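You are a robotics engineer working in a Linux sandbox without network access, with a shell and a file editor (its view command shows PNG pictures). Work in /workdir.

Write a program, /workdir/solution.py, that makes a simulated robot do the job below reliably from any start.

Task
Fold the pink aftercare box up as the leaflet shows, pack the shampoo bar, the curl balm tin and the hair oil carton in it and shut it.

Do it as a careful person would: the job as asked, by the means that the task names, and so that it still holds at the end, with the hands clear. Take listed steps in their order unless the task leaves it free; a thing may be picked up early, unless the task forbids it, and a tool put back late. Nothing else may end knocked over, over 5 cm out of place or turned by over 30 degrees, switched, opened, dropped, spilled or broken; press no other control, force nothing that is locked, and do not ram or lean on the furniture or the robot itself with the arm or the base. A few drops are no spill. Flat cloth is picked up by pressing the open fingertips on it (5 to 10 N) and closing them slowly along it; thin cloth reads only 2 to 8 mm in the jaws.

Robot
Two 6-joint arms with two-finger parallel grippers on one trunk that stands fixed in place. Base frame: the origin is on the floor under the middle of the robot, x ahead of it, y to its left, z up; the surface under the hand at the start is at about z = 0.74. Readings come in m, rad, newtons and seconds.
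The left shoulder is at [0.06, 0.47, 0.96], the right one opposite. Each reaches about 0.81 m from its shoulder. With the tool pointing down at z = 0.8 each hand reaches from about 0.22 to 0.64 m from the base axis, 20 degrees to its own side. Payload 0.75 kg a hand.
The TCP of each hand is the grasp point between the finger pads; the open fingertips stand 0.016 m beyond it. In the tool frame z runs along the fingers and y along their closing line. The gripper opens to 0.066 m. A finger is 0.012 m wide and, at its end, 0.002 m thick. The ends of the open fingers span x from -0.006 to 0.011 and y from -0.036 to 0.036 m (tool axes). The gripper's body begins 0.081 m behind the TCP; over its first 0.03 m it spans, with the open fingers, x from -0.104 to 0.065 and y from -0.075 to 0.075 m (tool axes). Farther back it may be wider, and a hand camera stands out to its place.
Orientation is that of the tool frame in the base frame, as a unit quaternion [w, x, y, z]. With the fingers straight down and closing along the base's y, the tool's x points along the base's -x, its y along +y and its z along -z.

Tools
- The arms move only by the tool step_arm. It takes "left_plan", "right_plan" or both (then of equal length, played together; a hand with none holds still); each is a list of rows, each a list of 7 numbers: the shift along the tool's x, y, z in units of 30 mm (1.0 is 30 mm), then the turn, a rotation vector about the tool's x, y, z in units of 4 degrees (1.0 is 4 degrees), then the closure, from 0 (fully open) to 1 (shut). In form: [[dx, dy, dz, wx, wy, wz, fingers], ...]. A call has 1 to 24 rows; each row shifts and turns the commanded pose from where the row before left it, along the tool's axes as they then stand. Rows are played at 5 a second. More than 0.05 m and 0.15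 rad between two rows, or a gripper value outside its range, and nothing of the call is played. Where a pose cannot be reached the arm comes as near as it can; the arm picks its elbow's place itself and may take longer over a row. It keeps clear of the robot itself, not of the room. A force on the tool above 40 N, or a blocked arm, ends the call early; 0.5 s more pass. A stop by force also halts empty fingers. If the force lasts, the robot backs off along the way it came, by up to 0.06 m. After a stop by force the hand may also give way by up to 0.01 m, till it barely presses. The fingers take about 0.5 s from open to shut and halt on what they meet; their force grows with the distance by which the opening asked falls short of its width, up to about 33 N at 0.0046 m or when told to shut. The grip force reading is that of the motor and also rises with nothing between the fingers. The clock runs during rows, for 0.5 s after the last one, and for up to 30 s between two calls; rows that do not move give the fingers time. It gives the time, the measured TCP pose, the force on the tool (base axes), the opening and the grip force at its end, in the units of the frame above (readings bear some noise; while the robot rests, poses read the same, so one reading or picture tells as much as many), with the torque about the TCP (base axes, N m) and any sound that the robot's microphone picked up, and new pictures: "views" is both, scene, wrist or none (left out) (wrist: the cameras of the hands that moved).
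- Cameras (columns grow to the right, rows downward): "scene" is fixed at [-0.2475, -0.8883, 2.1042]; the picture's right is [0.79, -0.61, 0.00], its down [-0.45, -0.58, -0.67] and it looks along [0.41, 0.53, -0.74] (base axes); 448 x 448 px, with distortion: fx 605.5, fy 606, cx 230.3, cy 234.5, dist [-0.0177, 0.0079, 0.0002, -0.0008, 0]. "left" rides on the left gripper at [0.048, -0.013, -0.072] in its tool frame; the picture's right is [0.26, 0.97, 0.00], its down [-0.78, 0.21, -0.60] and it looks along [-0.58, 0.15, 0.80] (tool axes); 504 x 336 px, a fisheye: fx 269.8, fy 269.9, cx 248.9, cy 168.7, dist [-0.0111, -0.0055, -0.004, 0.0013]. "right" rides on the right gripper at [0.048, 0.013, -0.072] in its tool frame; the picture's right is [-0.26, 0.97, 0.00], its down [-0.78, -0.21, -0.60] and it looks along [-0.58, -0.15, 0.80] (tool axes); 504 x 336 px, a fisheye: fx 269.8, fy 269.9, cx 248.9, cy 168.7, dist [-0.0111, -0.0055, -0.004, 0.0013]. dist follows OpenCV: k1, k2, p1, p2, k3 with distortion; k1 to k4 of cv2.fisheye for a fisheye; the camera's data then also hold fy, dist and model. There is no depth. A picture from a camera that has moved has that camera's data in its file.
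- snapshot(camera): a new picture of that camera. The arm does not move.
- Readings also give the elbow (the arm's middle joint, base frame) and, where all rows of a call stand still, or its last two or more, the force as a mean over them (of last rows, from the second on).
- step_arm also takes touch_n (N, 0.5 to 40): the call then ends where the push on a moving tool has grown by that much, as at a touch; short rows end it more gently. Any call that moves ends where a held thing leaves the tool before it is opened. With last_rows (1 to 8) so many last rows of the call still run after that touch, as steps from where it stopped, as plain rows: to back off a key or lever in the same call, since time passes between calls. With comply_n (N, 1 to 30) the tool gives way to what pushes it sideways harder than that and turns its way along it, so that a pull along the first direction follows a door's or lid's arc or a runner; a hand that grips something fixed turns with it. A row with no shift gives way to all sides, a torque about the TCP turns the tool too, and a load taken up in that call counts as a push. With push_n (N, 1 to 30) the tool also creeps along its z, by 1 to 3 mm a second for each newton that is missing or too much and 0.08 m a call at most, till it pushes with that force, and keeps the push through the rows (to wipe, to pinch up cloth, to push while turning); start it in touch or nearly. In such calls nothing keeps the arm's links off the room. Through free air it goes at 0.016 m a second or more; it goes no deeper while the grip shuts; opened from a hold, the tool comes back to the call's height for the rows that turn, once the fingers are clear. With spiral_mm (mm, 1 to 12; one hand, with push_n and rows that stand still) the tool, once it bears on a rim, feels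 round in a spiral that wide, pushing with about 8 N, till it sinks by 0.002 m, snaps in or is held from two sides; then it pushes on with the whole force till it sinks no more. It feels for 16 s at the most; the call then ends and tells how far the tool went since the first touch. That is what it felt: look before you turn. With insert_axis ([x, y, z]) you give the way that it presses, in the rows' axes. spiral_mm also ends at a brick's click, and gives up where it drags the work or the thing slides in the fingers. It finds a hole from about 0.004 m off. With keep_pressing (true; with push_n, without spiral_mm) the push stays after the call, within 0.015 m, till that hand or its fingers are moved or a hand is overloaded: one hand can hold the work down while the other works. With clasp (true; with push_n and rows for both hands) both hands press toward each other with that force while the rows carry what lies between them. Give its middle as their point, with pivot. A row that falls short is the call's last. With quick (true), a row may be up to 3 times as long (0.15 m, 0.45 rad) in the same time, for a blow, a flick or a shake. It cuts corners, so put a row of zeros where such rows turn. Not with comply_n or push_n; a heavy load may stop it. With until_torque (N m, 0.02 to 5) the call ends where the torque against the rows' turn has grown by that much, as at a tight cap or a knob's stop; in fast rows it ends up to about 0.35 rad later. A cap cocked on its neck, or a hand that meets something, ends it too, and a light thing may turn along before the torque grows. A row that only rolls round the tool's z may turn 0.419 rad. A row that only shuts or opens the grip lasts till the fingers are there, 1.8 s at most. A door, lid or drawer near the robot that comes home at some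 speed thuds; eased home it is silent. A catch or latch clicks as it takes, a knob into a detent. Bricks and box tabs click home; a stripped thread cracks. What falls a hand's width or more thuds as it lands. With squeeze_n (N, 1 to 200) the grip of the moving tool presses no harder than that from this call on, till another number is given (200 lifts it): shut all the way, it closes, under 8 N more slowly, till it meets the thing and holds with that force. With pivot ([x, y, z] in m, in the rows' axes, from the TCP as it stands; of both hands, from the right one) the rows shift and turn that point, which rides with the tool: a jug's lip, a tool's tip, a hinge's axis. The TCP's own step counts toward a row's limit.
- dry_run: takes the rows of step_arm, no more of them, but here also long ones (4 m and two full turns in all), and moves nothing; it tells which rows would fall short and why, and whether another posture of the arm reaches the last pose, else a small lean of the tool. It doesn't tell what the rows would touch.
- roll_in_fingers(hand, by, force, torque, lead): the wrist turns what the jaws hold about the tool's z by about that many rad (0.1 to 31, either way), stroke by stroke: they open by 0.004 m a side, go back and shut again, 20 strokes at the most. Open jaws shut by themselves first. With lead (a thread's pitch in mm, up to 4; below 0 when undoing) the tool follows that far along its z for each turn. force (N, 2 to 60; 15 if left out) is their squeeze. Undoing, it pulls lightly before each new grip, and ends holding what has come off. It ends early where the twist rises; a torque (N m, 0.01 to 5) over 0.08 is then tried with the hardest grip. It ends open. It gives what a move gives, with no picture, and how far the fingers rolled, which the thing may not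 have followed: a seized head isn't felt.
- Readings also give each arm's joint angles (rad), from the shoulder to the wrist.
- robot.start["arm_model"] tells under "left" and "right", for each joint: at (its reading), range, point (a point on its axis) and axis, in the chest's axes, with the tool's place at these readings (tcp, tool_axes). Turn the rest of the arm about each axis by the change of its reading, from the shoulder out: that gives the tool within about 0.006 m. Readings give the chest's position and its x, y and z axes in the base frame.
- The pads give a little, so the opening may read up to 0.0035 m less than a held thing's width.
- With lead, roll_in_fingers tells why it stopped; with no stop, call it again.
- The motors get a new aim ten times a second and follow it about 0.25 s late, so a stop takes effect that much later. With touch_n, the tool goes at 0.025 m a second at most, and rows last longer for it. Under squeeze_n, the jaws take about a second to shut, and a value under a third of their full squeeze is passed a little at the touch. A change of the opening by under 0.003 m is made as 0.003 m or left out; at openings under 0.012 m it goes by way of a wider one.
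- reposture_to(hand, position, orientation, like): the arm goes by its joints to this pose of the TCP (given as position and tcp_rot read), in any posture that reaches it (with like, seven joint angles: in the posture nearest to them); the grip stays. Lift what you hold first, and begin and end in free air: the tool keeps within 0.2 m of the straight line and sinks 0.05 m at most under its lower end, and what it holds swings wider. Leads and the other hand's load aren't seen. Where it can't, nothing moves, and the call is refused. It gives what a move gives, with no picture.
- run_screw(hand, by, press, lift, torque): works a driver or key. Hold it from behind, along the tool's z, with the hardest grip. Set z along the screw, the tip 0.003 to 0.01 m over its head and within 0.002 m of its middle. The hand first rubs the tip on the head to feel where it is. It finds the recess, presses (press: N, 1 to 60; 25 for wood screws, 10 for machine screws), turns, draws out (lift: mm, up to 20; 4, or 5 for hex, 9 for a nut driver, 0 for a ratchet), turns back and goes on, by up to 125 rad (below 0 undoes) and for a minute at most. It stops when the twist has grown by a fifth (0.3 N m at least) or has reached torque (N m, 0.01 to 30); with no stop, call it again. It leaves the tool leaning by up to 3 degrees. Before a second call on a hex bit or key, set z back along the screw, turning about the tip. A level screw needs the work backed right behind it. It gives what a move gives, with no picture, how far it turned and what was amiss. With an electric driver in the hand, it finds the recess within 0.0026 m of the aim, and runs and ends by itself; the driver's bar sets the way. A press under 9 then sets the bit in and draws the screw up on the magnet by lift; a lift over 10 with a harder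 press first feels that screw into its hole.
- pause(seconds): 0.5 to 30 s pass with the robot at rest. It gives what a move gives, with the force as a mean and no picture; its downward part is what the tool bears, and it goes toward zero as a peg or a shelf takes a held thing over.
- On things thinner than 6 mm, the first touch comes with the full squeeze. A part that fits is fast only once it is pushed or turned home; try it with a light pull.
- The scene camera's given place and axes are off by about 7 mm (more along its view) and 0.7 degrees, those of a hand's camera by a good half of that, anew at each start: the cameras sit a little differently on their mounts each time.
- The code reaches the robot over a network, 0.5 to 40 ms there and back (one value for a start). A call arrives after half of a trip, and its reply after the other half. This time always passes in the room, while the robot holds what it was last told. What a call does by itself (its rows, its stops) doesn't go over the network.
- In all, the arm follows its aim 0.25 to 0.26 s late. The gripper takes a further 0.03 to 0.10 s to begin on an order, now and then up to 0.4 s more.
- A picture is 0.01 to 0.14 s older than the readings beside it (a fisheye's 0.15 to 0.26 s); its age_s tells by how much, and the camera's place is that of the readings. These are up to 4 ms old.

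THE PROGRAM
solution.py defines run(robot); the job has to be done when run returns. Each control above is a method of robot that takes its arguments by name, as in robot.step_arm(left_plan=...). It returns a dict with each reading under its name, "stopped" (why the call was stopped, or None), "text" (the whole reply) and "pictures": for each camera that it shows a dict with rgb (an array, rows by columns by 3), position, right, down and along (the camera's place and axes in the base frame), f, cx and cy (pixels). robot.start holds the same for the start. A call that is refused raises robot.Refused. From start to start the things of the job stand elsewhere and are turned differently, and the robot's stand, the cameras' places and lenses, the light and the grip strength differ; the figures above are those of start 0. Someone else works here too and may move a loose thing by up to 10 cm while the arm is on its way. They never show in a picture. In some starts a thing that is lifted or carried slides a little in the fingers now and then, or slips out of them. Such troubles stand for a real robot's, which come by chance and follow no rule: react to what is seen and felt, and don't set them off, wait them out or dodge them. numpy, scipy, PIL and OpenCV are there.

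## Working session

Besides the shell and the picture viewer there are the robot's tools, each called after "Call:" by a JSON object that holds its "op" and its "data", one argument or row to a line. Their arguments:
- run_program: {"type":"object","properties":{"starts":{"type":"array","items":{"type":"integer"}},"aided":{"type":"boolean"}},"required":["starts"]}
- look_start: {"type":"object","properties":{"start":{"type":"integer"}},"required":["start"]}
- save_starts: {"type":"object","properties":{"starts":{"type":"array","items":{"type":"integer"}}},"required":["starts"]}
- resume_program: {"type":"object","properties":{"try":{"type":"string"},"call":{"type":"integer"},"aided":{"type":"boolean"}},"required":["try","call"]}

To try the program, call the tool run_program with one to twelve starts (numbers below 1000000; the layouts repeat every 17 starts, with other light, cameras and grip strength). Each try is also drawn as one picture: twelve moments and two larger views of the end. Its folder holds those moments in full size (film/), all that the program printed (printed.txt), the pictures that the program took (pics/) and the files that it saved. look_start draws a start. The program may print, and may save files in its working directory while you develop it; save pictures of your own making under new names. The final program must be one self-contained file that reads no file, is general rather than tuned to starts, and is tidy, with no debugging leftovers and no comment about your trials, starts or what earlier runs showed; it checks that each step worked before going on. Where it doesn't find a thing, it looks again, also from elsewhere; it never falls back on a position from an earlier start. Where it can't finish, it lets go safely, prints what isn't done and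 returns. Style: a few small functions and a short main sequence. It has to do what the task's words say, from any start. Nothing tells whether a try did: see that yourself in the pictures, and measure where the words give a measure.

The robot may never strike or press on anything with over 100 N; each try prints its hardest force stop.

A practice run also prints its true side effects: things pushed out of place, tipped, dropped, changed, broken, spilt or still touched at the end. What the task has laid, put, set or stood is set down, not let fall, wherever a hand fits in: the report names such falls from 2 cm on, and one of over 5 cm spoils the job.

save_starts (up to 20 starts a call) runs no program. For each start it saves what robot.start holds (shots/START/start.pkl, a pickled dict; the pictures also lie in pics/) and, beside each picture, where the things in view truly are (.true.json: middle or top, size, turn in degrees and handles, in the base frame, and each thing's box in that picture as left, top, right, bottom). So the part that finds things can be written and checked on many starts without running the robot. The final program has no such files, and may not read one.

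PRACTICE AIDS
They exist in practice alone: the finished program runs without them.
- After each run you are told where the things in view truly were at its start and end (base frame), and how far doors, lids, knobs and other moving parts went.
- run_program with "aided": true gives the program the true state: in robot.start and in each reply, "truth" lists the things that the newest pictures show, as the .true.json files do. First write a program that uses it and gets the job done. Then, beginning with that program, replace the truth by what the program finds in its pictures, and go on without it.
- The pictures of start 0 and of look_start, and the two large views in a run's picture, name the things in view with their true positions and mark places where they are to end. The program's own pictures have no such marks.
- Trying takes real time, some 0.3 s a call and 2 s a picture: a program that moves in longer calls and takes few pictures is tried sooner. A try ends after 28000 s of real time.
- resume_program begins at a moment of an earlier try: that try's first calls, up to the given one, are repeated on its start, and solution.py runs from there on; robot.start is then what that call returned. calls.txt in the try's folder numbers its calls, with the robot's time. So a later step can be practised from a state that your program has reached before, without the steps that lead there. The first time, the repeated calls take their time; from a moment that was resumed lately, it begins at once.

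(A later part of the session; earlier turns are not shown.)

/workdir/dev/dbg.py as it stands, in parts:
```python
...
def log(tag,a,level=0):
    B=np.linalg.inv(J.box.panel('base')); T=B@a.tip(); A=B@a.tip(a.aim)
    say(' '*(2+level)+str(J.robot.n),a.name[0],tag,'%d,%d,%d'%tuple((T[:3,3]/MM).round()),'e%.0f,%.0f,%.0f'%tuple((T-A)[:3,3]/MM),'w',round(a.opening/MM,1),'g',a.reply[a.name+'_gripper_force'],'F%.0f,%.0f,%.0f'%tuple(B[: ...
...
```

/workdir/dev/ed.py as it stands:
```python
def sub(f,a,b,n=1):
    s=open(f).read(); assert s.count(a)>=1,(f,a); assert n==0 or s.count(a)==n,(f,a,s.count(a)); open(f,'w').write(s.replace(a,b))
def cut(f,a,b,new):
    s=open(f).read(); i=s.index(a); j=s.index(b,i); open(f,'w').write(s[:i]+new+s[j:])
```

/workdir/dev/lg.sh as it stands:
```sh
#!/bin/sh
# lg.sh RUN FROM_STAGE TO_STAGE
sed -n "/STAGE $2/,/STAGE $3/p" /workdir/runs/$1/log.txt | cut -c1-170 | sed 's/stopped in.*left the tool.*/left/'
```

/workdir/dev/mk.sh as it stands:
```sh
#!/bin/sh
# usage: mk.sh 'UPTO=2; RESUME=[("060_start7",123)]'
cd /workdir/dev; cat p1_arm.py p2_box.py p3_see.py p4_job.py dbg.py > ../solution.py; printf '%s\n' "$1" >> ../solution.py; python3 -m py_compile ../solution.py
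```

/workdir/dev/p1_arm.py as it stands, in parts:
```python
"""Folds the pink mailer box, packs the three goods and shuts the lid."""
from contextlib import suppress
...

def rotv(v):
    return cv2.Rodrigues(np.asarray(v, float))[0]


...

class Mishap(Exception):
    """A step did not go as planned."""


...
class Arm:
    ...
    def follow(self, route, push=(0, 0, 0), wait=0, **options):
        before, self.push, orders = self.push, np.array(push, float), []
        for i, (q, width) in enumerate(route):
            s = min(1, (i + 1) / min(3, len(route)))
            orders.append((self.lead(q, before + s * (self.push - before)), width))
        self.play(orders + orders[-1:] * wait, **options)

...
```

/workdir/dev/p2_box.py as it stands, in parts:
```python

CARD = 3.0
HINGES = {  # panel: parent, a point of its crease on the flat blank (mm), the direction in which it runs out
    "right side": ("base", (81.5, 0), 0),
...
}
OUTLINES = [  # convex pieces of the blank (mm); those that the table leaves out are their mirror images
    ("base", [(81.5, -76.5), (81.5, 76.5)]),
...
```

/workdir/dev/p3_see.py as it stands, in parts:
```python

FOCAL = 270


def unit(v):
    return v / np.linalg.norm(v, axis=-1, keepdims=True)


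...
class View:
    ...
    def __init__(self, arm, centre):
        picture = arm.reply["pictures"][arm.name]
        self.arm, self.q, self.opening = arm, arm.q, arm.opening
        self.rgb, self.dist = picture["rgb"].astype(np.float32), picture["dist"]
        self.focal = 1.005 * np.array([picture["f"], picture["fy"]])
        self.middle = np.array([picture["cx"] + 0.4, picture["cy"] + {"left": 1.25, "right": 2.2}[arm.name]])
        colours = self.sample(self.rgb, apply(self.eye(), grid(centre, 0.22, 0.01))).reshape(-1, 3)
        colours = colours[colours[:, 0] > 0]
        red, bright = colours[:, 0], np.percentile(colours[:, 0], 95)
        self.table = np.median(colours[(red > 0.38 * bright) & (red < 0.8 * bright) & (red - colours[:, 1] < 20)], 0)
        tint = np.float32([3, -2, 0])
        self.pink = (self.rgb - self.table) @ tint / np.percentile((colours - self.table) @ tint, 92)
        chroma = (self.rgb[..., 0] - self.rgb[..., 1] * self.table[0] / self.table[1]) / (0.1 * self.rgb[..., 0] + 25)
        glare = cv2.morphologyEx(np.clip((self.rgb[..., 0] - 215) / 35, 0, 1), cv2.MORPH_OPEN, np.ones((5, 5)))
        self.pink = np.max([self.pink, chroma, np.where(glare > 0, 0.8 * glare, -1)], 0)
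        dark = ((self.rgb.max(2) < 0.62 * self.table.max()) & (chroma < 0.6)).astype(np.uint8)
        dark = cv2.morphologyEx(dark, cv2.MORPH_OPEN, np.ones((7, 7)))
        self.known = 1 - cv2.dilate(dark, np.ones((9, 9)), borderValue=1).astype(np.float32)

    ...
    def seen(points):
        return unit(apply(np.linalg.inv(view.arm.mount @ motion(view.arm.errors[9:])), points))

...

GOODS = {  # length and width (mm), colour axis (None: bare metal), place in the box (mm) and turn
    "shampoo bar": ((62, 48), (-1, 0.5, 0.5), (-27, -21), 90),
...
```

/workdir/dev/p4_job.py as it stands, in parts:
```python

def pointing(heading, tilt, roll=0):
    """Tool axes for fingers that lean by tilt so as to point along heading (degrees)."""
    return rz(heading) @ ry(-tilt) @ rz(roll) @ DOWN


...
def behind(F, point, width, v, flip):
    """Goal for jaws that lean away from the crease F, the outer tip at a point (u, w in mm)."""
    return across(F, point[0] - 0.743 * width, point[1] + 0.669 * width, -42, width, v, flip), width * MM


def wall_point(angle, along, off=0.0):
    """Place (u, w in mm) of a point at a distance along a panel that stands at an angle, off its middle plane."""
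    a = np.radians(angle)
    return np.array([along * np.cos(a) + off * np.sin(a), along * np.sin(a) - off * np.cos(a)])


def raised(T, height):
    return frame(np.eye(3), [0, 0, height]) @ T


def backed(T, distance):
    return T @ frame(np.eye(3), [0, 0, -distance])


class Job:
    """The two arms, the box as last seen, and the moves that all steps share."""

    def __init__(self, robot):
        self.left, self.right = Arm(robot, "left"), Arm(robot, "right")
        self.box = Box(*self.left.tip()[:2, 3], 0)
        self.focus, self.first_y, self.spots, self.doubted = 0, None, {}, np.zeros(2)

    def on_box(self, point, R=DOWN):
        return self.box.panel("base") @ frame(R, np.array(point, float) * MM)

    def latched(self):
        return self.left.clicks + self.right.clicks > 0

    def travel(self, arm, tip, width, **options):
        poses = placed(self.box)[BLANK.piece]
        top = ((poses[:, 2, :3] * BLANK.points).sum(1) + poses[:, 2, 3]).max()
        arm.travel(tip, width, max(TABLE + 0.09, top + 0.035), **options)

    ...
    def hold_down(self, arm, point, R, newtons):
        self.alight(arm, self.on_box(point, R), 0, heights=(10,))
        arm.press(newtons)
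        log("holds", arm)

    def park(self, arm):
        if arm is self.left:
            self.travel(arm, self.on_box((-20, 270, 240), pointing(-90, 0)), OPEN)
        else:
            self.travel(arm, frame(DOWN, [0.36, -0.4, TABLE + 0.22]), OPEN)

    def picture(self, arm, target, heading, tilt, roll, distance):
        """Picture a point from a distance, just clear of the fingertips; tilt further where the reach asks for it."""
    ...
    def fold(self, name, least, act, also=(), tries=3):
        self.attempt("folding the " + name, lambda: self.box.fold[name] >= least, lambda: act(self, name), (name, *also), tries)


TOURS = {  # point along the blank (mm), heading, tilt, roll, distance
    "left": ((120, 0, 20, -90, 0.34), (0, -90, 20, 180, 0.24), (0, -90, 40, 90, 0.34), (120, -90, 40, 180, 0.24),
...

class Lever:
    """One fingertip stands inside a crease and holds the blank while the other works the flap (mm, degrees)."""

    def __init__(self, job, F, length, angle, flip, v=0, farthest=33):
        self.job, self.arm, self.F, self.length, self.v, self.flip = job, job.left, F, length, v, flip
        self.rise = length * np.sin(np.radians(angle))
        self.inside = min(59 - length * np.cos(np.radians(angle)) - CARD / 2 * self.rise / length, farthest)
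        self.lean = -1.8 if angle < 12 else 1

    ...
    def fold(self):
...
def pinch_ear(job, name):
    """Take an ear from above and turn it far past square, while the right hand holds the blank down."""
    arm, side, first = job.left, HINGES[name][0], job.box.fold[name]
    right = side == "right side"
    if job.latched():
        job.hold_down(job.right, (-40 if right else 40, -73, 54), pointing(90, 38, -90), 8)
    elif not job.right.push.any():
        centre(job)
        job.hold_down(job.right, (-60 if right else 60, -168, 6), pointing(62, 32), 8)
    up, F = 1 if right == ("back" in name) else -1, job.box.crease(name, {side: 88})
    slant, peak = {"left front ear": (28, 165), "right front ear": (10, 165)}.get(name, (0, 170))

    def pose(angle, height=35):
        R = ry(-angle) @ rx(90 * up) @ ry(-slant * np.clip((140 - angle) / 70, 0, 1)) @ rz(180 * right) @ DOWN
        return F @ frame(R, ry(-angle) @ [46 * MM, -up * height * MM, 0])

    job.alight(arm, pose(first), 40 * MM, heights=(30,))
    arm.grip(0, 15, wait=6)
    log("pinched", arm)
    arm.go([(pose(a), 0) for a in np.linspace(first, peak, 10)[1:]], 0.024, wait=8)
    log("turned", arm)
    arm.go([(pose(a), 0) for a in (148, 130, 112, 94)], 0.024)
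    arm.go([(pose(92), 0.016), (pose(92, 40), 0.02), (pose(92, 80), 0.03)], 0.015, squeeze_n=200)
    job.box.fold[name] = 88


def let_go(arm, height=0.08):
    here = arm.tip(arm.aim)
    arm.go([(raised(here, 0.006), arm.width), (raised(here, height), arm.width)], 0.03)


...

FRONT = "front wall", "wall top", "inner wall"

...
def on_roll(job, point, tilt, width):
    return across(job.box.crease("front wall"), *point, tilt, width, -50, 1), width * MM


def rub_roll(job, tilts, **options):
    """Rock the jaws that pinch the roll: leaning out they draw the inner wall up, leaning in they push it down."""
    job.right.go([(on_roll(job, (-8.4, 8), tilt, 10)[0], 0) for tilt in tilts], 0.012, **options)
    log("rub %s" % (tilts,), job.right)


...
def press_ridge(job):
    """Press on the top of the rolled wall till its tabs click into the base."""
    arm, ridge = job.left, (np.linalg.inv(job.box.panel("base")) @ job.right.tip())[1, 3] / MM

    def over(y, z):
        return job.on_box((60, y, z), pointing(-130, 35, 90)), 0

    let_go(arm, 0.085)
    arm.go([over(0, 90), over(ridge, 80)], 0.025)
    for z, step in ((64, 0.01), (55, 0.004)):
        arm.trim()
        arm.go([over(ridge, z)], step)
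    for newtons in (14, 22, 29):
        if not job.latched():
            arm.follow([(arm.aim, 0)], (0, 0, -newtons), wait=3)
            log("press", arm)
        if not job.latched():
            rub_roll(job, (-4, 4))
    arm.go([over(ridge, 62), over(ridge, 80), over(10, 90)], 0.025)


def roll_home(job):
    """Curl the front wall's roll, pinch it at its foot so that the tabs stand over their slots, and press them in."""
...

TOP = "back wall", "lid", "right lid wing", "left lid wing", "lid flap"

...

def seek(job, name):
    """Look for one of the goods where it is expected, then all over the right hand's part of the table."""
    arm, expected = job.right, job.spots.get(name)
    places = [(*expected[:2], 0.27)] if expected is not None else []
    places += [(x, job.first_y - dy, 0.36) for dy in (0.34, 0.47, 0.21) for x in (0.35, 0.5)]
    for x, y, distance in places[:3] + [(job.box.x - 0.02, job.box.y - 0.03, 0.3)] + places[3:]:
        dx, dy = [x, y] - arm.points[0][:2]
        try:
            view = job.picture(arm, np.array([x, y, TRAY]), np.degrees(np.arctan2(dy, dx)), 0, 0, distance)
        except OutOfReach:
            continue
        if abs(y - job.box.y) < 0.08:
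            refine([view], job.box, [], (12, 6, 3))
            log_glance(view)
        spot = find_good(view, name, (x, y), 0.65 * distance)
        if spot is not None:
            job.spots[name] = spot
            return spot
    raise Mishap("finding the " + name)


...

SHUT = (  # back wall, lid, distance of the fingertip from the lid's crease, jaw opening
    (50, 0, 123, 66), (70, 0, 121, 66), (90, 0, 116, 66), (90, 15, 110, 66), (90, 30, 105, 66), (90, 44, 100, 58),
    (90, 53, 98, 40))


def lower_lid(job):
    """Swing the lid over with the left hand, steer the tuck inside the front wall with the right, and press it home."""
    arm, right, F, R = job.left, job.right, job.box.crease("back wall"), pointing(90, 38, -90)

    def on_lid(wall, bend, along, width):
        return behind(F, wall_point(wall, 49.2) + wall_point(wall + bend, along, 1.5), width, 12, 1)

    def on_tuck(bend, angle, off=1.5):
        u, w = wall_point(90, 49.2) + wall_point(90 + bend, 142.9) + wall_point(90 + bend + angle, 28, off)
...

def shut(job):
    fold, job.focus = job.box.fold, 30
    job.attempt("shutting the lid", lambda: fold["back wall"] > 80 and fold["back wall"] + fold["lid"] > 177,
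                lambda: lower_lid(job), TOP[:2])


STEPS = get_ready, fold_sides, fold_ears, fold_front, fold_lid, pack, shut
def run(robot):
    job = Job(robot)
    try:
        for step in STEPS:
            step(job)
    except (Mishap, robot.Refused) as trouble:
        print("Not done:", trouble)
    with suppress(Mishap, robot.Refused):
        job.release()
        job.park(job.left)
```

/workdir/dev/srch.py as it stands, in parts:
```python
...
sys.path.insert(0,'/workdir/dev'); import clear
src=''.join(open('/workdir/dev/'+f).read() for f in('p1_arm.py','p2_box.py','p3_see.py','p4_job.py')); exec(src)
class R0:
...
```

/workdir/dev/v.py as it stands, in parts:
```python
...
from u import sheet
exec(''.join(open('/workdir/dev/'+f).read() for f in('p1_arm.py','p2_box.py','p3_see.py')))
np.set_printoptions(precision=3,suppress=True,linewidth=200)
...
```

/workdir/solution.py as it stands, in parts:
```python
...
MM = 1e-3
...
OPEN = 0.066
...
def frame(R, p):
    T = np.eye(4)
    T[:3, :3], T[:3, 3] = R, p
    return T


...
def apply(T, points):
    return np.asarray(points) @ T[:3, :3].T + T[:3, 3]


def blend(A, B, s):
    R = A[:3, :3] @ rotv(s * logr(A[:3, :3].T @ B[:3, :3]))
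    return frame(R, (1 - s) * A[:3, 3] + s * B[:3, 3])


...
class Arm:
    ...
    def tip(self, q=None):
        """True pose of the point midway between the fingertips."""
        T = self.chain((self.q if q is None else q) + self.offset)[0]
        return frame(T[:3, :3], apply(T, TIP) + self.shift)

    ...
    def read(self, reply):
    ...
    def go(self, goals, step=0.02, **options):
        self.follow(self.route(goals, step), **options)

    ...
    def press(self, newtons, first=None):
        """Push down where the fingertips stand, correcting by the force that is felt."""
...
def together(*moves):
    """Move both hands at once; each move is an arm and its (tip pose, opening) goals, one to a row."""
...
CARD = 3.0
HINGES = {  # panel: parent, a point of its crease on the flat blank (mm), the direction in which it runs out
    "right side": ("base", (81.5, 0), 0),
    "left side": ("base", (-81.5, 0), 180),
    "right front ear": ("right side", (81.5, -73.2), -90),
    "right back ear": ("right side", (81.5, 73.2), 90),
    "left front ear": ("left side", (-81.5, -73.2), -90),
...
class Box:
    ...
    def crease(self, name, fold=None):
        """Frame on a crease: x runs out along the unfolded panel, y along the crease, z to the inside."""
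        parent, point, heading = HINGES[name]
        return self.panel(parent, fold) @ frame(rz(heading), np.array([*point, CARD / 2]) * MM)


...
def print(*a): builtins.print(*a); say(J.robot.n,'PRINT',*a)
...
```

View /workdir/runs/076_start46/film.png

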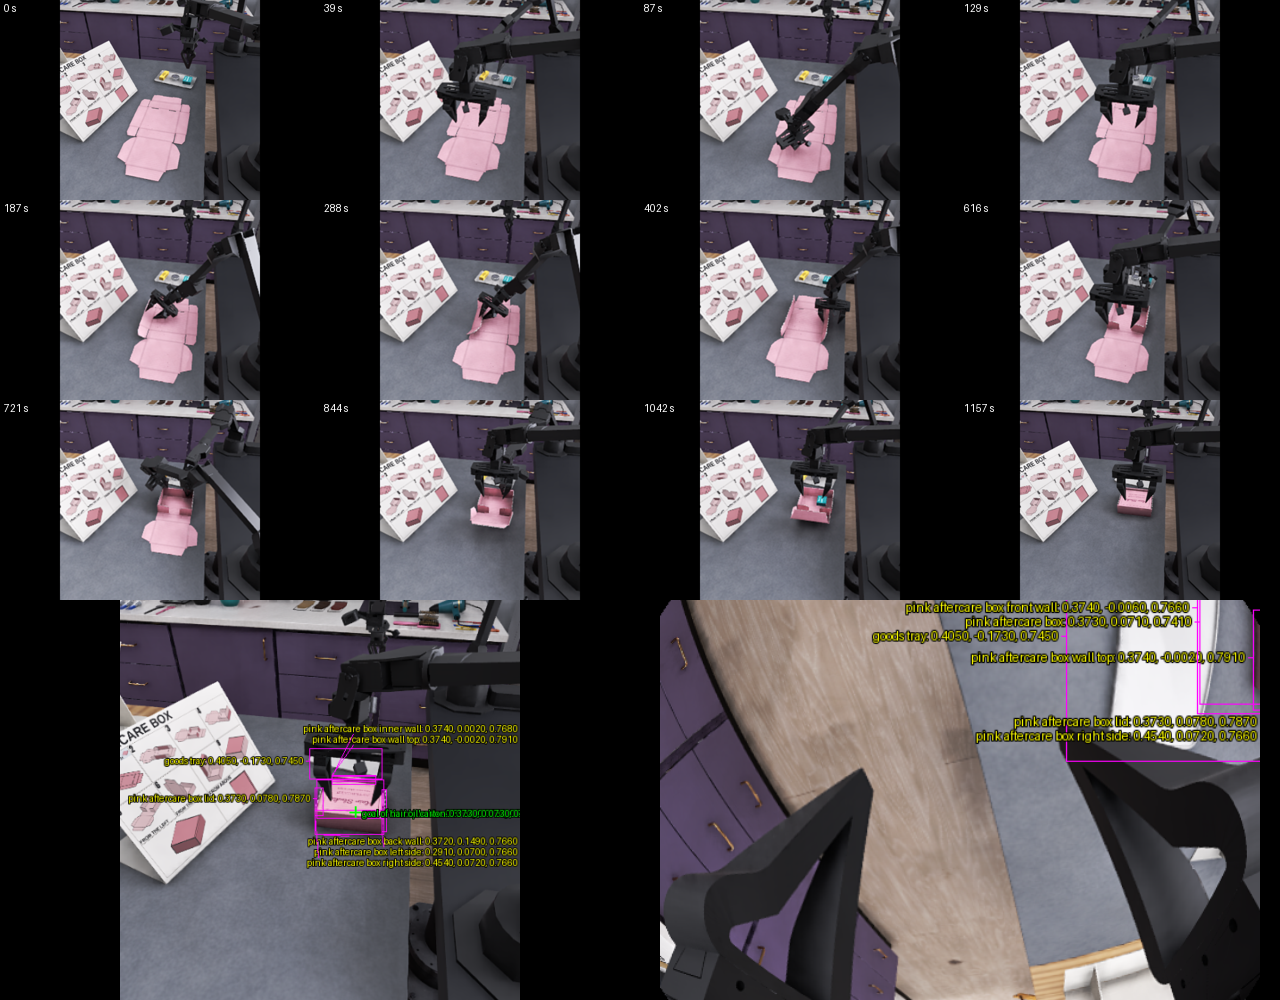

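```bash
cd /workdir/dev; ./lg.sh 076_start46 fold_front fold_lid | grep -E "LOOK|STAGE"; ./lg.sh 076_start53 fold_front fold_lid | grep -E "LOOK|STAGE"; python3 - <<'E'
from ed import *
sub('p4_job.py','''    for newtons in (14, 22, 29):
        if not job.latched():
            arm.follow([(arm.aim, 0)], (0, 0, -newtons), wait=3)
            log("press", arm)
        if not job.latched():
            rub_roll(job, (-4, 4))
''','''    for newtons in (14, 22, 29):
        arm.follow([(arm.aim, 0)], (0, 0, -newtons), wait=3)
        log("press", arm)
        rub_roll(job, (-4, 4))
        if job.latched() and newtons > 20:
            break
''')
E
```

```text
355 STAGE fold_front t608 real 709
387 LOOK t655 q0.93 (393 192 -2) err 1 -1 -0.3 fw:52[47] wt:11[22] iw:7[2] peak 17
400 LOOK t680 q0.93 (371 73 -1) err 1 -0 -0.1 fw:51[47] wt:11[22] iw:7[1] peak 9
434 LOOK t734 q0.94 (371 74 1) err 2 -1 0.1 fw:89 peak 19
434 STAGE fold_lid t734 real 846
403 STAGE fold_front t681 real 799
435 LOOK t729 q0.94 (386 171 -1) err -0 -0 0.1 fw:50 wt:12[22] iw:8[1] peak 14
448 LOOK t756 q0.88 (371 75 -1) err -0 -0 0.0 fw:50[47] wt:12[22] iw:9[1] peak 9
484 LOOK t814 q0.95 (373 76 -1) err 1 -1 0.6 fw:89 peak 22
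484 STAGE fold_lid t814 real 938
```

```bash
cd /workdir/dev; ./mk.sh 'UPTO=3; RESUME=[("076_start46",400)]'
```

```text
(no output)
```

Call:
{"op": "resume_program", "data": {
  "try": "076_start46",
  "call": 400,
  "aided": true
}}

```text
start 46: the program ran to its end; ended at 741 s after 40 calls; force stops 0; side effects: none; picture: runs/077_start46/film.png
truly, at the start (base frame, m): pink aftercare box middle [0.43, 0.19, 0.741], turned -2.0 degrees; shampoo bar middle [0.331, -0.158, 0.754], turned -97.0 degrees; pink aftercare box inside top [0.43, 0.192, 0.743], turned -2.0 degrees; curl balm tin middle [0.408, -0.174, 0.754], turned -109.0 degrees; hair oil carton middle [0.479, -0.188, 0.754], turned -104.0 degrees; pink aftercare box left front ear middle [0.32, 0.091, 0.741], turned to -0.0 degrees (shut 90.0, open 0.0); pink aftercare box left side middle [0.323, 0.194, 0.741], turned to -0.0 degrees (shut 90.0, open 0.0); pink aftercare box front wall middle [0.426, 0.089, 0.741], turned to -0.0 degrees (shut 90.0, open 0.0); pink aftercare box wall top middle [0.426, 0.061, 0.741], turned to -0.0 degrees (shut 90.0, open 0.0); pink aftercare box inner wall middle [0.425, 0.034, 0.741], turned to 0.0 degrees (shut 90.0, open 0.0); pink aftercare box left back ear middle [0.327, 0.294, 0.741], turned to 0.0 degrees (shut 90.0, open 0.0); goods tray middle [0.405, -0.173, 0.745], turned -101.0 degrees; pink aftercare box back wall middle [0.433, 0.292, 0.741], turned to -0.0 degrees (shut 90.0, open 0.0); pink aftercare box right front ear middle [0.532, 0.085, 0.741], turned to -0.0 degrees (shut 90.0, open 0.0); pink aftercare box right side middle [0.536, 0.187, 0.741], turned to -0.0 degrees (shut 90.0, open 0.0); pink aftercare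 box left lid wing middle [0.34, 0.394, 0.741], turned to 0.0 degrees (shut 90.0, open 0.0)
truly, at the end (base frame, m): pink aftercare box middle [0.369, 0.074, 0.742], turned 1.0 degrees; shampoo bar middle [0.331, -0.158, 0.754], turned -97.0 degrees; pink aftercare box inside top [0.369, 0.075, 0.743], turned 1.0 degrees; curl balm tin middle [0.408, -0.174, 0.754], turned -109.0 degrees; hair oil carton middle [0.479, -0.188, 0.754], turned -104.0 degrees; pink aftercare box lid flap middle [0.366, 0.362, 0.742], turned to 0.0 degrees (shut 90.0, open 0.0); pink aftercare box lid middle [0.367, 0.271, 0.741], turned to -0.0 degrees (shut 90.0, open 0.0); pink aftercare box left lid wing middle [0.271, 0.273, 0.742], turned to 0.3 degrees (shut 90.0, open 0.0); pink aftercare box right lid wing middle [0.462, 0.275, 0.742], turned to 0.3 degrees (shut 90.0, open 0.0); pink aftercare box left back ear middle [0.313, 0.147, 0.766], turned to 89.6 degrees (shut 90.0, open 0.0); pink aftercare box back wall middle [0.368, 0.175, 0.742], turned to -0.0 degrees (shut 90.0, open 0.0); pink aftercare box right back ear middle [0.422, 0.147, 0.766], turned to 90.3 degrees (shut 90.0, open 0.0); goods tray middle [0.405, -0.173, 0.745], turned -101.0 degrees; pink aftercare box left side middle [0.287, 0.073, 0.766], turned to 89.1 degrees (shut 90.0, open 0.0); pink aftercare box right side middle [0.45, 0.074, 0.766], turned to 89.1 degrees (shut 90.0, open 0.0); pink aftercare box wall top middle [0.369, 0.0, 0.791], turned to 85.7 degrees (shut 90.0, open 0.0)
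truly, parts that move: pink aftercare box left front ear turns from 90 (shut) to 0 (open) degrees: -0 at the start, -5.9 to 162.3 on the way, 89.6 at the end; pink aftercare box left side turns from 90 (shut) to 0 (open) degrees: -0 at the start, -0 to 137.5 on the way, 89.1 at the end; pink aftercare box front wall turns from 90 (shut) to 0 (open) degrees: -0 at the start, -4.5 to 90.6 on the way, 89.4 at the end; pink aftercare box wall top turns from 90 (shut) to 0 (open) degrees: -0 at the start, -0.1 to 96.7 on the way, 85.7 at the end; pink aftercare box inner wall turns from 90 (shut) to 0 (open) degrees: 0 at the start, 0 to 110.3 on the way, 93.5 at the end; pink aftercare box left back ear turns from 90 (shut) to 0 (open) degrees: 0 at the start, -5.9 to 164.6 on the way, 89.6 at the end; pink aftercare box back wall turns from 90 (shut) to 0 (open) degrees: -0 at the start, -1.2 to 1.5 on the way, -0 at the end; pink aftercare box right front ear turns from 90 (shut) to 0 (open) degrees: -0 at the start, -24.3 to 161 on the way, 89.6 at the end
```

```bash
cd /workdir; grep -l MOVED runs/07*/log.txt runs/06[5-9]*/log.txt; grep -h MOVED runs/07*/log.txt runs/06[5-9]*/log.txt | head; grep -H "PRINT packing" runs/07*/log.txt runs/069*/log.txt | cut -c1-120; dev/lg.sh 076_start35 pack shut | sed -n 1,32p | grep -v "fit " | cut -c1-130
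```

```text
runs/072_start27/log.txt
 596 l glance 0.28 of 76 by -1 1 MOVED
runs/072_start23/log.txt:719 PRINT packing the curl balm tin - it is not between the fingers
runs/072_start26/log.txt:707 PRINT packing the hair oil carton - stopped in row 4 (right hand): the held thing left the 
runs/072_start26/log.txt:722 PRINT packing the hair oil carton - stopped in row 4 (right hand): the held thing left the 
runs/075_start34/log.txt:647 PRINT packing the curl balm tin - it is no longer where it was
runs/075_start37/log.txt:646 PRINT packing the curl balm tin - it is not between the fingers
runs/075_start38/log.txt:651 PRINT packing the hair oil carton - something is in the way
runs/075_start42/log.txt:672 PRINT packing the hair oil carton - it is no longer where it was
runs/076_start35/log.txt:661 PRINT packing the shampoo bar - it has slipped out of the fingers
runs/076_start35/log.txt:693 PRINT packing the curl balm tin - it is no longer where it was
runs/076_start53/log.txt:671 PRINT packing the hair oil carton - it is no longer where it was
runs/069_start1/log.txt:672 PRINT packing the hair oil carton - it is not between the fingers
649 STAGE pack t1121 real 1371
651 GOOD shampoo bar box frame -83 -407 116 true -77 -409 z13 117 tilt 0
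653 GOOD shampoo bar box frame -82 -406 116 true -77 -409 z13 117 tilt 0
   655 r down 18 -84,-408,31 e-1,-0,0 w 65.9 g 0.1 F0,-1,2 (374 75 0 y-1 t0) bw:35 li:0
   656 r down 5 -83,-407,18 e-0,0,-0 w 65.9 g 0.0 F0,-0,2 (374 75 0 y-1 t0)
   657 r down 0 -82,-407,13 e1,-0,-0 w 65.9 g 0.1 F1,0,3 (374 75 0 y-1 t0)
  658 r gripped -83,-408,12 e-0,-0,-1 w 47.7 g 7.9 F2,1,1 (374 75 0 y-1 t0)
659 STOP left
661 PRINT packing the shampoo bar - it has slipped out of the fingers
668 GOOD shampoo bar box frame -84 -408 116 true -78 -409 z13 117 tilt 0
671 GOOD shampoo bar box frame -83 -406 116 true -78 -409 z13 117 tilt 0
   673 r down 18 -84,-408,31 e0,-1,0 w 65.7 g 0.1 F1,1,3 (374 75 0 y-1 t0)
   674 r down 5 -85,-407,18 e-1,0,-0 w 65.7 g 0.0 F0,-1,3 (374 75 0 y-1 t0)
   675 r down 0 -85,-407,13 e-1,0,-0 w 65.7 g 0.1 F-1,1,3 (374 75 0 y-1 t0)
  676 r gripped -85,-407,12 e-1,1,-1 w 47.5 g 9.7 F-1,-1,5 (374 75 0 y-1 t0)
   679 r down 55 -28,-21,65 e-1,0,-2 w 47.5 g 8.7 F-2,-3,1 (374 75 0 y-1 t0)
   680 r down 40 -28,-20,53 e-1,1,1 w 47.5 g 9.9 F1,0,2 (374 75 0 y-1 t0)
   681 r down 24 -28,-21,36 e-1,0,0 w 47.5 g 9.2 F-0,1,1 (374 75 0 y-1 t0)
   682 r down 12 -28,-21,24 e-1,0,0 w 47.5 g 8.8 F1,0,2 (374 75 0 y-1 t0)
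  683 r put -28,-21,11 e-1,0,-1 w 47.5 g 9.6 F-0,-3,5 (374 75 0 y-1 t0)
  688 r glance 0.87 of 160 err 0 1 0.6
688 GOOD shampoo bar box frame -30 -24 89 true -27 -23 z12 90 tilt 0
```

```bash
cd /workdir/dev; python3 - <<'E'
from ed import *
sub('p1_arm.py','"""Folds the pink mailer box, packs the three goods and shuts the lid."""','''"""Folds the pink aftercare box as its leaflet shows, packs the three goods and shuts the lid.

The hands' cameras first measure each arm's errors against the flat blank. Every crease is then folded
past square, as card springs back, and looked at again; a step that has not worked is repeated.
"""''')
sub('p1_arm.py','\n\ndef rotv(v):','\n\n# Geometry\n\ndef rotv(v):')
sub('p1_arm.py','\n\nclass Mishap(','\n\n# The arms\n\nclass Mishap(')
sub('p2_box.py','CARD = 3.0\n','# The box\n\nCARD = 3.0\n')
sub('p2_box.py','# convex pieces of the blank (mm); those that the table leaves out are their mirror images','# convex pieces of the right half of the blank (mm); two corners stand for a piece that spans both halves')
sub('p3_see.py','FOCAL = 270\n','# Seeing the box\n\nFOCAL = 270\n')
sub('p3_see.py','GOODS = {','# Seeing the goods\n\nGOODS = {')
sub('p4_job.py','def pointing(','# Moves that all steps share\n\ndef pointing(')
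sub('p4_job.py','TOURS = {','# Getting ready\n\nTOURS = {')
sub('p4_job.py','class Lever:','# The sides and their ears\n\nclass Lever:')
sub('p4_job.py','FRONT = "front wall"','# The front wall and its roll\n\nFRONT = "front wall"')
sub('p4_job.py','TOP = "back wall"','# The back wall, the lid\'s wings and its tuck\n\nTOP = "back wall"')
sub('p4_job.py','def seek(','# Packing\n\ndef seek(')
sub('p4_job.py','SHUT = (','# Shutting\n\nSHUT = (')
sub('p4_job.py','"""The two arms, the box as last seen, and the moves that all steps share."""','"""The two arms and the things as last seen."""')
sub('p4_job.py','''    job = Job(robot)
    try:
        for step in STEPS:
            step(job)
    except (Mishap, robot.Refused) as trouble:
        print("Not done:", trouble)
''','''    job = Job(robot)
    for i, step in enumerate(STEPS):
        try:
            step(job)
        except (Mishap, robot.Refused) as trouble:
            print("Gave up:", trouble)
            print("Not done:", ", ".join(rest.__name__.replace("_", " ") for rest in STEPS[i:]))
            break
''')
E
cat > final.sh <<'E'
#!/bin/sh
# builds the finished solution.py (no logging, no dev shim)
cd /workdir/dev; cat p1_arm.py p2_box.py p3_see.py p4_job.py | grep -vE '^\s*log(_[a-z]+)?\(' > ../solution.py; python3 -m py_compile ../solution.py
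E
chmod +x final.sh; ./final.sh; cd ..; wc solution.py; python3 -m pyflakes solution.py 2>&1 | head; grep -nE "log\b|log_|truth|open\(|pickle|dbg" solution.py; awk 'length>125 {print NR": "length}' solution.py; grep -n "#" solution.py | cut -c1-150
```

```text
 1549  8726 67830 solution.py
python3.13: No module named pyflakes
421: 126
866: 128
913: 126
1246: 128
1258: 130
1388: 130
23:# Geometry
68:# The arms
301:# The box
304:HINGES = {  # panel: parent, a point of its crease on the flat blank (mm), the direction in which it runs out
320:OUTLINES = [  # convex pieces of the right half of the blank (mm); two corners stand for a piece that spans both halves
358:# Seeing the box
652:# Seeing the goods
654:GOODS = {  # length and width (mm), colour axis (None: bare metal), place in the box (mm) and turn
676:    trust = np.interp(unit(middle - eye[:2]) @ ways, (-0.7, 0), (0.2, 1))  # the near side is apt to be hidden
727:# Moves that all steps share
869:# Getting ready
871:TOURS = {  # point along the blank (mm), heading, tilt, roll, distance
981:# The sides and their ears
1141:# The front wall and its roll
1174:# The right hand's way round the roll: inner fingertip (u, w), tilt, opening, push (u, w).
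1261:# The back wall, the lid's wings and its tuck
1363:# Packing
1391:SLANTS = (0, 0), (0, 180), (14, 0), (14, 180), (25, 180), (26, 0), (36, 180)  # tilt, and roll that lifts the camera
1488:# Shutting
1490:SHUT = (  # back wall, lid, distance of the fingertip from the lid's crease, jaw opening
```

```bash
cd /workdir; cat > dev/unused.py <<'E'
import ast,re,sys
src=open('/workdir/solution.py').read(); t=ast.parse(src)
for n in ast.walk(t):
    if isinstance(n,(ast.FunctionDef,ast.ClassDef)) and not n.name.startswith('__') and len(re.findall(r'\b%s\b'%n.name,src))<2: print('unused def',n.name)
    if isinstance(n,ast.FunctionDef):
        st={x.id for x in ast.walk(n) if isinstance(x,ast.Name) and isinstance(x.ctx,ast.Store)}|{a.arg for a in n.args.args}
        ld={x.id for x in ast.walk(n) if isinstance(x,ast.Name) and isinstance(x.ctx,ast.Load)}
        u=st-ld-{'_','self'}
        if u: print(n.name,'unused',u)
        if n.end_lineno-n.lineno>24: print('long',n.name,n.end_lineno-n.lineno)
for n in t.body:
    if isinstance(n,ast.Assign):
        for x in n.targets:
            if isinstance(x,ast.Name) and len(re.findall(r'\b%s\b'%x.id,src))<2: print('unused const',x.id)
for a in set(re.findall(r'self\.(\w+)',src)):
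    if len(re.findall(r'\.%s\b'%a,src))<2 and not re.search(r'def %s\b|    %s ='%(a,a),src): print('unused attr',a)
E
python3 dev/unused.py; awk 'length>120 {print NR": "$0}' solution.py
```

```text
long lower_lid 31
386:         self.piece, self.points, self.tangents = np.array(marks)[:, 0].astype(int), *np.split(np.array(marks)[:, 1:], 2, 1)
410:         normals = unit(np.cross(rays, np.einsum("nij,nj->ni", R, self.tangents[chosen]))) * np.where(above, 1, -1)[:, None]
421:         yield from [(name, np.r_[right, left])] if len(right) == 2 else [(name, right), (name.replace("right", "left"), left)]
486:     return lambda T: FOCAL * (unit(np.einsum("nij,nj->ni", T[piece, :3, :3], points) + T[piece, :3, 3]) * normals).sum(1)
597:     angles = np.arange(-40, 130, step) if "ear" in name or name in ("wall top", "inner wall") else np.arange(-4, 102, step)
684:     """Middle and turn of the most strongly coloured patch with the outline of a block, of which a little may be hidden."""
828:         for distance, names, turn in ((0.31, creases, 20), (0.38, HINGES, 44), (0.38, creases, 100), (0.26, HINGES, 44)):
866:         self.attempt("folding the " + name, lambda: self.box.fold[name] >= least, lambda: act(self, name), (name, *also), tries)
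911:     for arm, point, R in ((job.left, (40, 180, CARD), pointing(-40, 10)), (job.right, (-45, -150, CARD), pointing(55, 31))):
913:         paths.append((arm, [(frame(R, apply(blend(start, end, s), np.array(point) * MM)), 0) for s in np.arange(1, 21) / 20]))
1246:     arm.go([on_roll(job, (-20, 8), 0, 28), on_roll(job, (-58, 20), 0, 66), on_roll(job, (-58, 80), 0, 66)], 0.01, squeeze_n=200)
1258:     job.attempt("rolling the front wall in", lambda: job.latched() and fold["front wall"] > 83, lambda: roll_home(job), FRONT[:1])
1388:     return [raised(T, np.interp(np.hypot(T[0, 3] - job.box.x, T[1, 3] - job.box.y), (0.17, 0.21), (0.064, 0.036))) for T in poses]
```

```bash
cd /workdir/dev; python3 - <<'E'
from ed import *
s='p3_see.py'; j='p4_job.py'
sub(s,'''        self.piece, self.points, self.tangents = np.array(marks)[:, 0].astype(int), *np.split(np.array(marks)[:, 1:], 2, 1)
''','''        marks = np.array(marks)
        self.piece, self.points, self.tangents = marks[:, 0].astype(int), marks[:, 1:4], marks[:, 4:]
''')
sub(s,'''self.tangents[chosen]))) * np.where(above, 1, -1)[:, None]
''','''self.tangents[chosen])))
        normals[~above] *= -1
''')
sub(s,'''        yield from [(name, np.r_[right, left])] if len(right) == 2 else [(name, right), (name.replace("right", "left"), left)]
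''','''        if len(right) == 2:
            yield name, np.r_[right, left]
        else:
            yield from ((name, right), (name.replace("right", "left"), left))
''')
sub(s,'''    return lambda T: FOCAL * (unit(np.einsum("nij,nj->ni", T[piece, :3, :3], points) + T[piece, :3, 3]) * normals).sum(1)
''','''    points = np.c_[points, np.ones(len(points))]
    return lambda T: FOCAL * (unit(np.einsum("nij,nj->ni", T[piece, :3], points)) * normals).sum(1)
''')
sub(s,'''    angles = np.arange(-40, 130, step) if "ear" in name or name in ("wall top", "inner wall") else np.arange(-4, 102, step)
    box.fold[name] = max(angles, key=merit)
''','''    least, most = (-40, 130) if "ear" in name or name in ("wall top", "inner wall") else (-4, 102)
    box.fold[name] = max(np.arange(least, most, step), key=merit)
''')
sub(s,'patch with the outline of a block, of which a little may be hidden."""','patch with the outline of a block; a little may be hidden."""')
sub(s,'FOCAL = 270\n','FOCAL = 270\nLENS_SCALE, LENS_SHIFT = 1.005, {"left": (0.4, 1.25), "right": (0.4, 2.2)}  # corrections to the hand cameras\' data\n')
sub(s,'self.focal = 1.005 *','self.focal = LENS_SCALE *')
sub(s,'np.array([picture["cx"] + 0.4, picture["cy"] + {"left": 1.25, "right": 2.2}[arm.name]])','np.array([picture["cx"], picture["cy"]]) + LENS_SHIFT[arm.name]')
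sub(j,'''        for distance, names, turn in ((0.31, creases, 20), (0.38, HINGES, 44), (0.38, creases, 100), (0.26, HINGES, 44)):
''','''        tries = (0.31, creases, 20), (0.38, HINGES, 44), (0.38, creases, 100), (0.26, HINGES, 44)
        for distance, names, turn in tries:
''')
sub(j,'''lambda: act(self, name), (name, *also), tries)''','''lambda: act(self, name),
                     (name, *also), tries)''')
sub(j,'''    for arm, point, R in ((job.left, (40, 180, CARD), pointing(-40, 10)), (job.right, (-45, -150, CARD), pointing(55, 31))):
''','''    holds = (job.left, (40, 180, CARD), pointing(-40, 10)), (job.right, (-45, -150, CARD), pointing(55, 31))
    for arm, point, R in holds:
'''.replace('holds','hands'))
sub(j,'''        paths.append((arm, [(frame(R, apply(blend(start, end, s), np.array(point) * MM)), 0) for s in np.arange(1, 21) / 20]))
''','''        places = [apply(blend(start, end, s), np.array(point) * MM) for s in np.arange(1, 21) / 20]
        paths.append((arm, [(frame(R, place), 0) for place in places]))
''')
sub(j,'''    arm.go([on_roll(job, (-20, 8), 0, 28), on_roll(job, (-58, 20), 0, 66), on_roll(job, (-58, 80), 0, 66)], 0.01, squeeze_n=200)
''','''    way_out = ((-20, 8), 0, 28), ((-58, 20), 0, 66), ((-58, 80), 0, 66)
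    arm.go([on_roll(job, *pose) for pose in way_out], 0.01, squeeze_n=200)
''')
sub(j,'''fold["front wall"] > 83, lambda: roll_home(job), FRONT[:1])''','''fold["front wall"] > 83,
                lambda: roll_home(job), FRONT[:1])''')
sub(j,'''    return [raised(T, np.interp(np.hypot(T[0, 3] - job.box.x, T[1, 3] - job.box.y), (0.17, 0.21), (0.064, 0.036))) for T in poses]
''','''    distances = [np.hypot(T[0, 3] - job.box.x, T[1, 3] - job.box.y) for T in poses]
    return [raised(T, height) for T, height in zip(poses, np.interp(distances, (0.17, 0.21), (0.064, 0.036)))]
''')
cut(j,'def lower_lid(job):','def shut(job):','''SLANTED = pointing(90, 38, -90)


def on_lid(job, wall, bend, along, width):
    """Goal for the left hand's fingertip on the outside of the lid."""
    point = wall_point(wall, 49.2) + wall_point(wall + bend, along, 1.5)
    return behind(job.box.crease("back wall"), point, width, 12, 1)


def on_tuck(job, bend, angle, off=1.5):
    """Goal for the right hand's fingertips on the outside of the tuck."""
    u, w = wall_point(90, 49.2) + wall_point(90 + bend, 142.9) + wall_point(90 + bend + angle, 28, off)
    return job.on_box((-16, u + 72.6, w - 1.6), SLANTED), 0


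def steer_tuck(job):
    """Bend the tuck inward with the right hand while the left lowers the lid, till it is inside the front wall."""
    left, right, tuck = job.left, job.right, job.box.fold["lid flap"]
    right.go([(job.on_box((-16, y, z), SLANTED), 0) for y, z in ((-82, 64), (-96, 100), (-88, 128))], 0.02)
    right.go([on_tuck(job, 52, tuck, 10), on_tuck(job, 52, tuck), on_tuck(job, 52, 88)], 0.008)
    right.go([on_tuck(job, 52, 108)], 0.006, push=2.2 * job.box.crease("back wall")[:3, 0])
    log("pushed", right)
    for bends in (range(54, 63, 2), range(64, 71, 2), range(72, 77, 2)):
        together((left, [on_lid(job, 90, b + 2, 98, 40 - (b - 53) * 0.7) for b in bends]),
                 (right, [on_tuck(job, b, 108 + (b - 52) * 0.35) for b in bends]))
        log("both", left)
        log("both", right)
        if left.force[2] > 12:
            raise Mishap("the tuck stands on the front wall")
    left.go([on_lid(job, 90, 82, 98, 24)], 0.006)
    right.go([(backed(right.tip(right.aim), distance), 0) for distance in (0.01, 0.06)], 0.02)


def lower_lid(job):
    """Swing the lid over with the left hand, the right holding the box, and press it home."""
    arm, first, home = job.left, on_lid(job, job.box.fold["back wall"] - 6, 0, 123, 66), on_lid(job, 90, 90, 98, 24)
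    job.hold_down(job.right, (-16, -73, 54), SLANTED, 7)
    job.travel(arm, backed(first[0], 0.08), OPEN)
    arm.go([first] + [on_lid(job, *pose) for pose in SHUT], 0.02)
    log("over", arm)
    steer_tuck(job)
    arm.go([home], 0.006)
    arm.press(8)
    log("pressed", arm)
    arm.go([(raised(home[0], 0.012), home[1])], 0.002)
    job.box.fold.update(zip(TOP, (88, 92, 90, 90, 90)))
    let_go(arm)
    job.park(job.right)


''')
sub(j,'''    (90, 53, 98, 40))


SLANTED = pointing(90, 38, -90)
''','''    (90, 53, 98, 40))
''')
sub(j,'''class Job:''','''FROM_FRONT = pointing(90, 38, -90)  # the right hand's stance at the front wall


class Job:''')
sub(j,'SLANTED','FROM_FRONT',0)
sub(j,'-73, 54), pointing(90, 38, -90), 8)','-73, 54), FROM_FRONT, 8)')
E
./mk.sh ''; FAST=1 timeout 500 python3 fake.py 5 2>&1 | tail -3; cat bench.py | head -20; python3 bench.py 076_start45 2>&1 | tail -4 | cut -c1-150; ./final.sh; python3 unused.py; awk 'length>120 {print NR": "$0}' ../solution.py
```

```text
call 585 right falls short by 0.007
ok 625 calls 1092 s
# usage: bench.py run [run...] : refit the saved looks
exec(open('/workdir/dev/v.py').read())
SH={n:''.join(w[0] for w in n.split())+(n.split()[-1][1] if n in('lid','left side','right side') else '') for n in HINGES}
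for run in sys.argv[1:]:
    run,*sel=run.split(':'); g=None
    for L in looks(run):
        if L['kind']!='box' or sel and str(L['n']) not in sel: continue
        V=[unpack(d) for d in L['views']]; b=mkbox(L['before']); T=L['truth']
        for n in HINGES:
            if abs(b.fold[n])<4 and n in T and abs(T[n]['now'])<2: b.fold[n]=0.
        t=time.time(); q=fit_box(V,b,L['names']); t=time.time()-t; d=np.array([(b.x-T['']['centre'][0])/MM,(b.y-T['']['centre'][1])/MM,b.yaw-T['']['yaw']]) if '' in T else np.zeros(3)
        if g is None: g=d
        print(run,L['n'],'q%.2f %.1fs'%(q,t),'err %.0f %.0f %.1f'%tuple(d-g),*['%s:%.0f[%.0f]'%(SH[n],b.fold[n],T[n]['now']) for n in HINGES if n in T and (n in L['names'] and len(L['names'])<7 or abs(T[n]['now']-b.fold[n])>2.5)])
  File "/workdir/dev/bench.py", line 11, in <module>
    t=time.time(); q=fit_box(V,b,L['names']); t=time.time()-t; d=np.array([(b.x-T['']['centre'][0])/MM,(b.y-T['']['centre'][1])/MM,b.yaw-T['']['yaw']]
                     ~~~~~~~^^^^^^^^^^^^^^^^
TypeError: fit_box() missing 1 required positional argument: 'turn'
```

```bash
cd /workdir/dev; sed -i "s/q=fit_box(V,b,L\['names'\])/q=fit_box(V,b,L['names'],20)/" bench.py; python3 bench.py 076_start45 2>&1 | tail -5 | cut -c1-130; grep LOOK ../runs/076_start45/log.txt | tail -5 | cut -c1-130; for f in p1_arm p2_box p3_see p4_job; do cp $f.py bak/${f}_078.py; done; ./final.sh; md5sum ../solution.py; tail -28 ../solution.py
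```

```text
076_start45 577 q0.84 3.9s err -4 1 0.6 wt:78[84] bw:0[2] li:0[-0] rlw:91[94] llw:92[92]
076_start45 593 q0.92 3.6s err -5 1 -0.0 wt:78[85] bw:35[3] li:0[0]
076_start45 602 q0.93 0.7s err -5 1 0.0 rbe:88[90] wt:78[84] iw:98[95]
076_start45 674 q0.92 0.6s err -4 1 0.2 wt:78[84] iw:98[95]
076_start45 701 q0.83 3.5s err -4 0 -0.2 wt:77[84] bw:86[88] li:97[95] rlw:90[94] lf:90[85]
577 LOOK t999 q0.84 (374 71 -1) err -2 1 -0.1 wt:78[84] bw:0 li:0 rlw:91[94] llw:92 peak 32
593 LOOK t1027 q0.91 (373 70 -1) err -2 1 -0.7 wt:78[85] bw:35[3] li:0 peak 11
602 LOOK t1046 q0.93 (373 70 -1) err -2 1 -0.7 rbe:87[90] wt:78[84] iw:98[95] peak 11
674 LOOK t1163 q0.92 (376 70 0) err -2 1 -0.5 wt:78[84] iw:98[95] rlw:91[94] peak 12
701 LOOK t1205 q0.83 (376 70 -0) err -2 -0 -0.8 wt:77[84] bw:86 li:97 rlw:90[94] lf:90[85] peak 12
abcb1d824ffa472de9699bde0e0020ce  ../solution.py
    arm.press(8)
    arm.go([(raised(home[0], 0.012), home[1])], 0.002)
    job.box.fold.update(zip(TOP, (88, 92, 90, 90, 90)))
    let_go(arm)
    job.park(job.right)


def shut(job):
    fold, job.focus = job.box.fold, 30
    job.attempt("shutting the lid", lambda: fold["back wall"] > 80 and fold["back wall"] + fold["lid"] > 177,
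                lambda: lower_lid(job), TOP[:2])


STEPS = get_ready, fold_sides, fold_ears, fold_front, fold_lid, pack, shut


def run(robot):
    job = Job(robot)
    for i, step in enumerate(STEPS):
        try:
            step(job)
        except (Mishap, robot.Refused) as trouble:
            print("Gave up:", trouble)
            print("Not done:", ", ".join(rest.__name__.replace("_", " ") for rest in STEPS[i:]))
            break
    with suppress(Mishap, robot.Refused):
        job.release()
        job.park(job.left)
```

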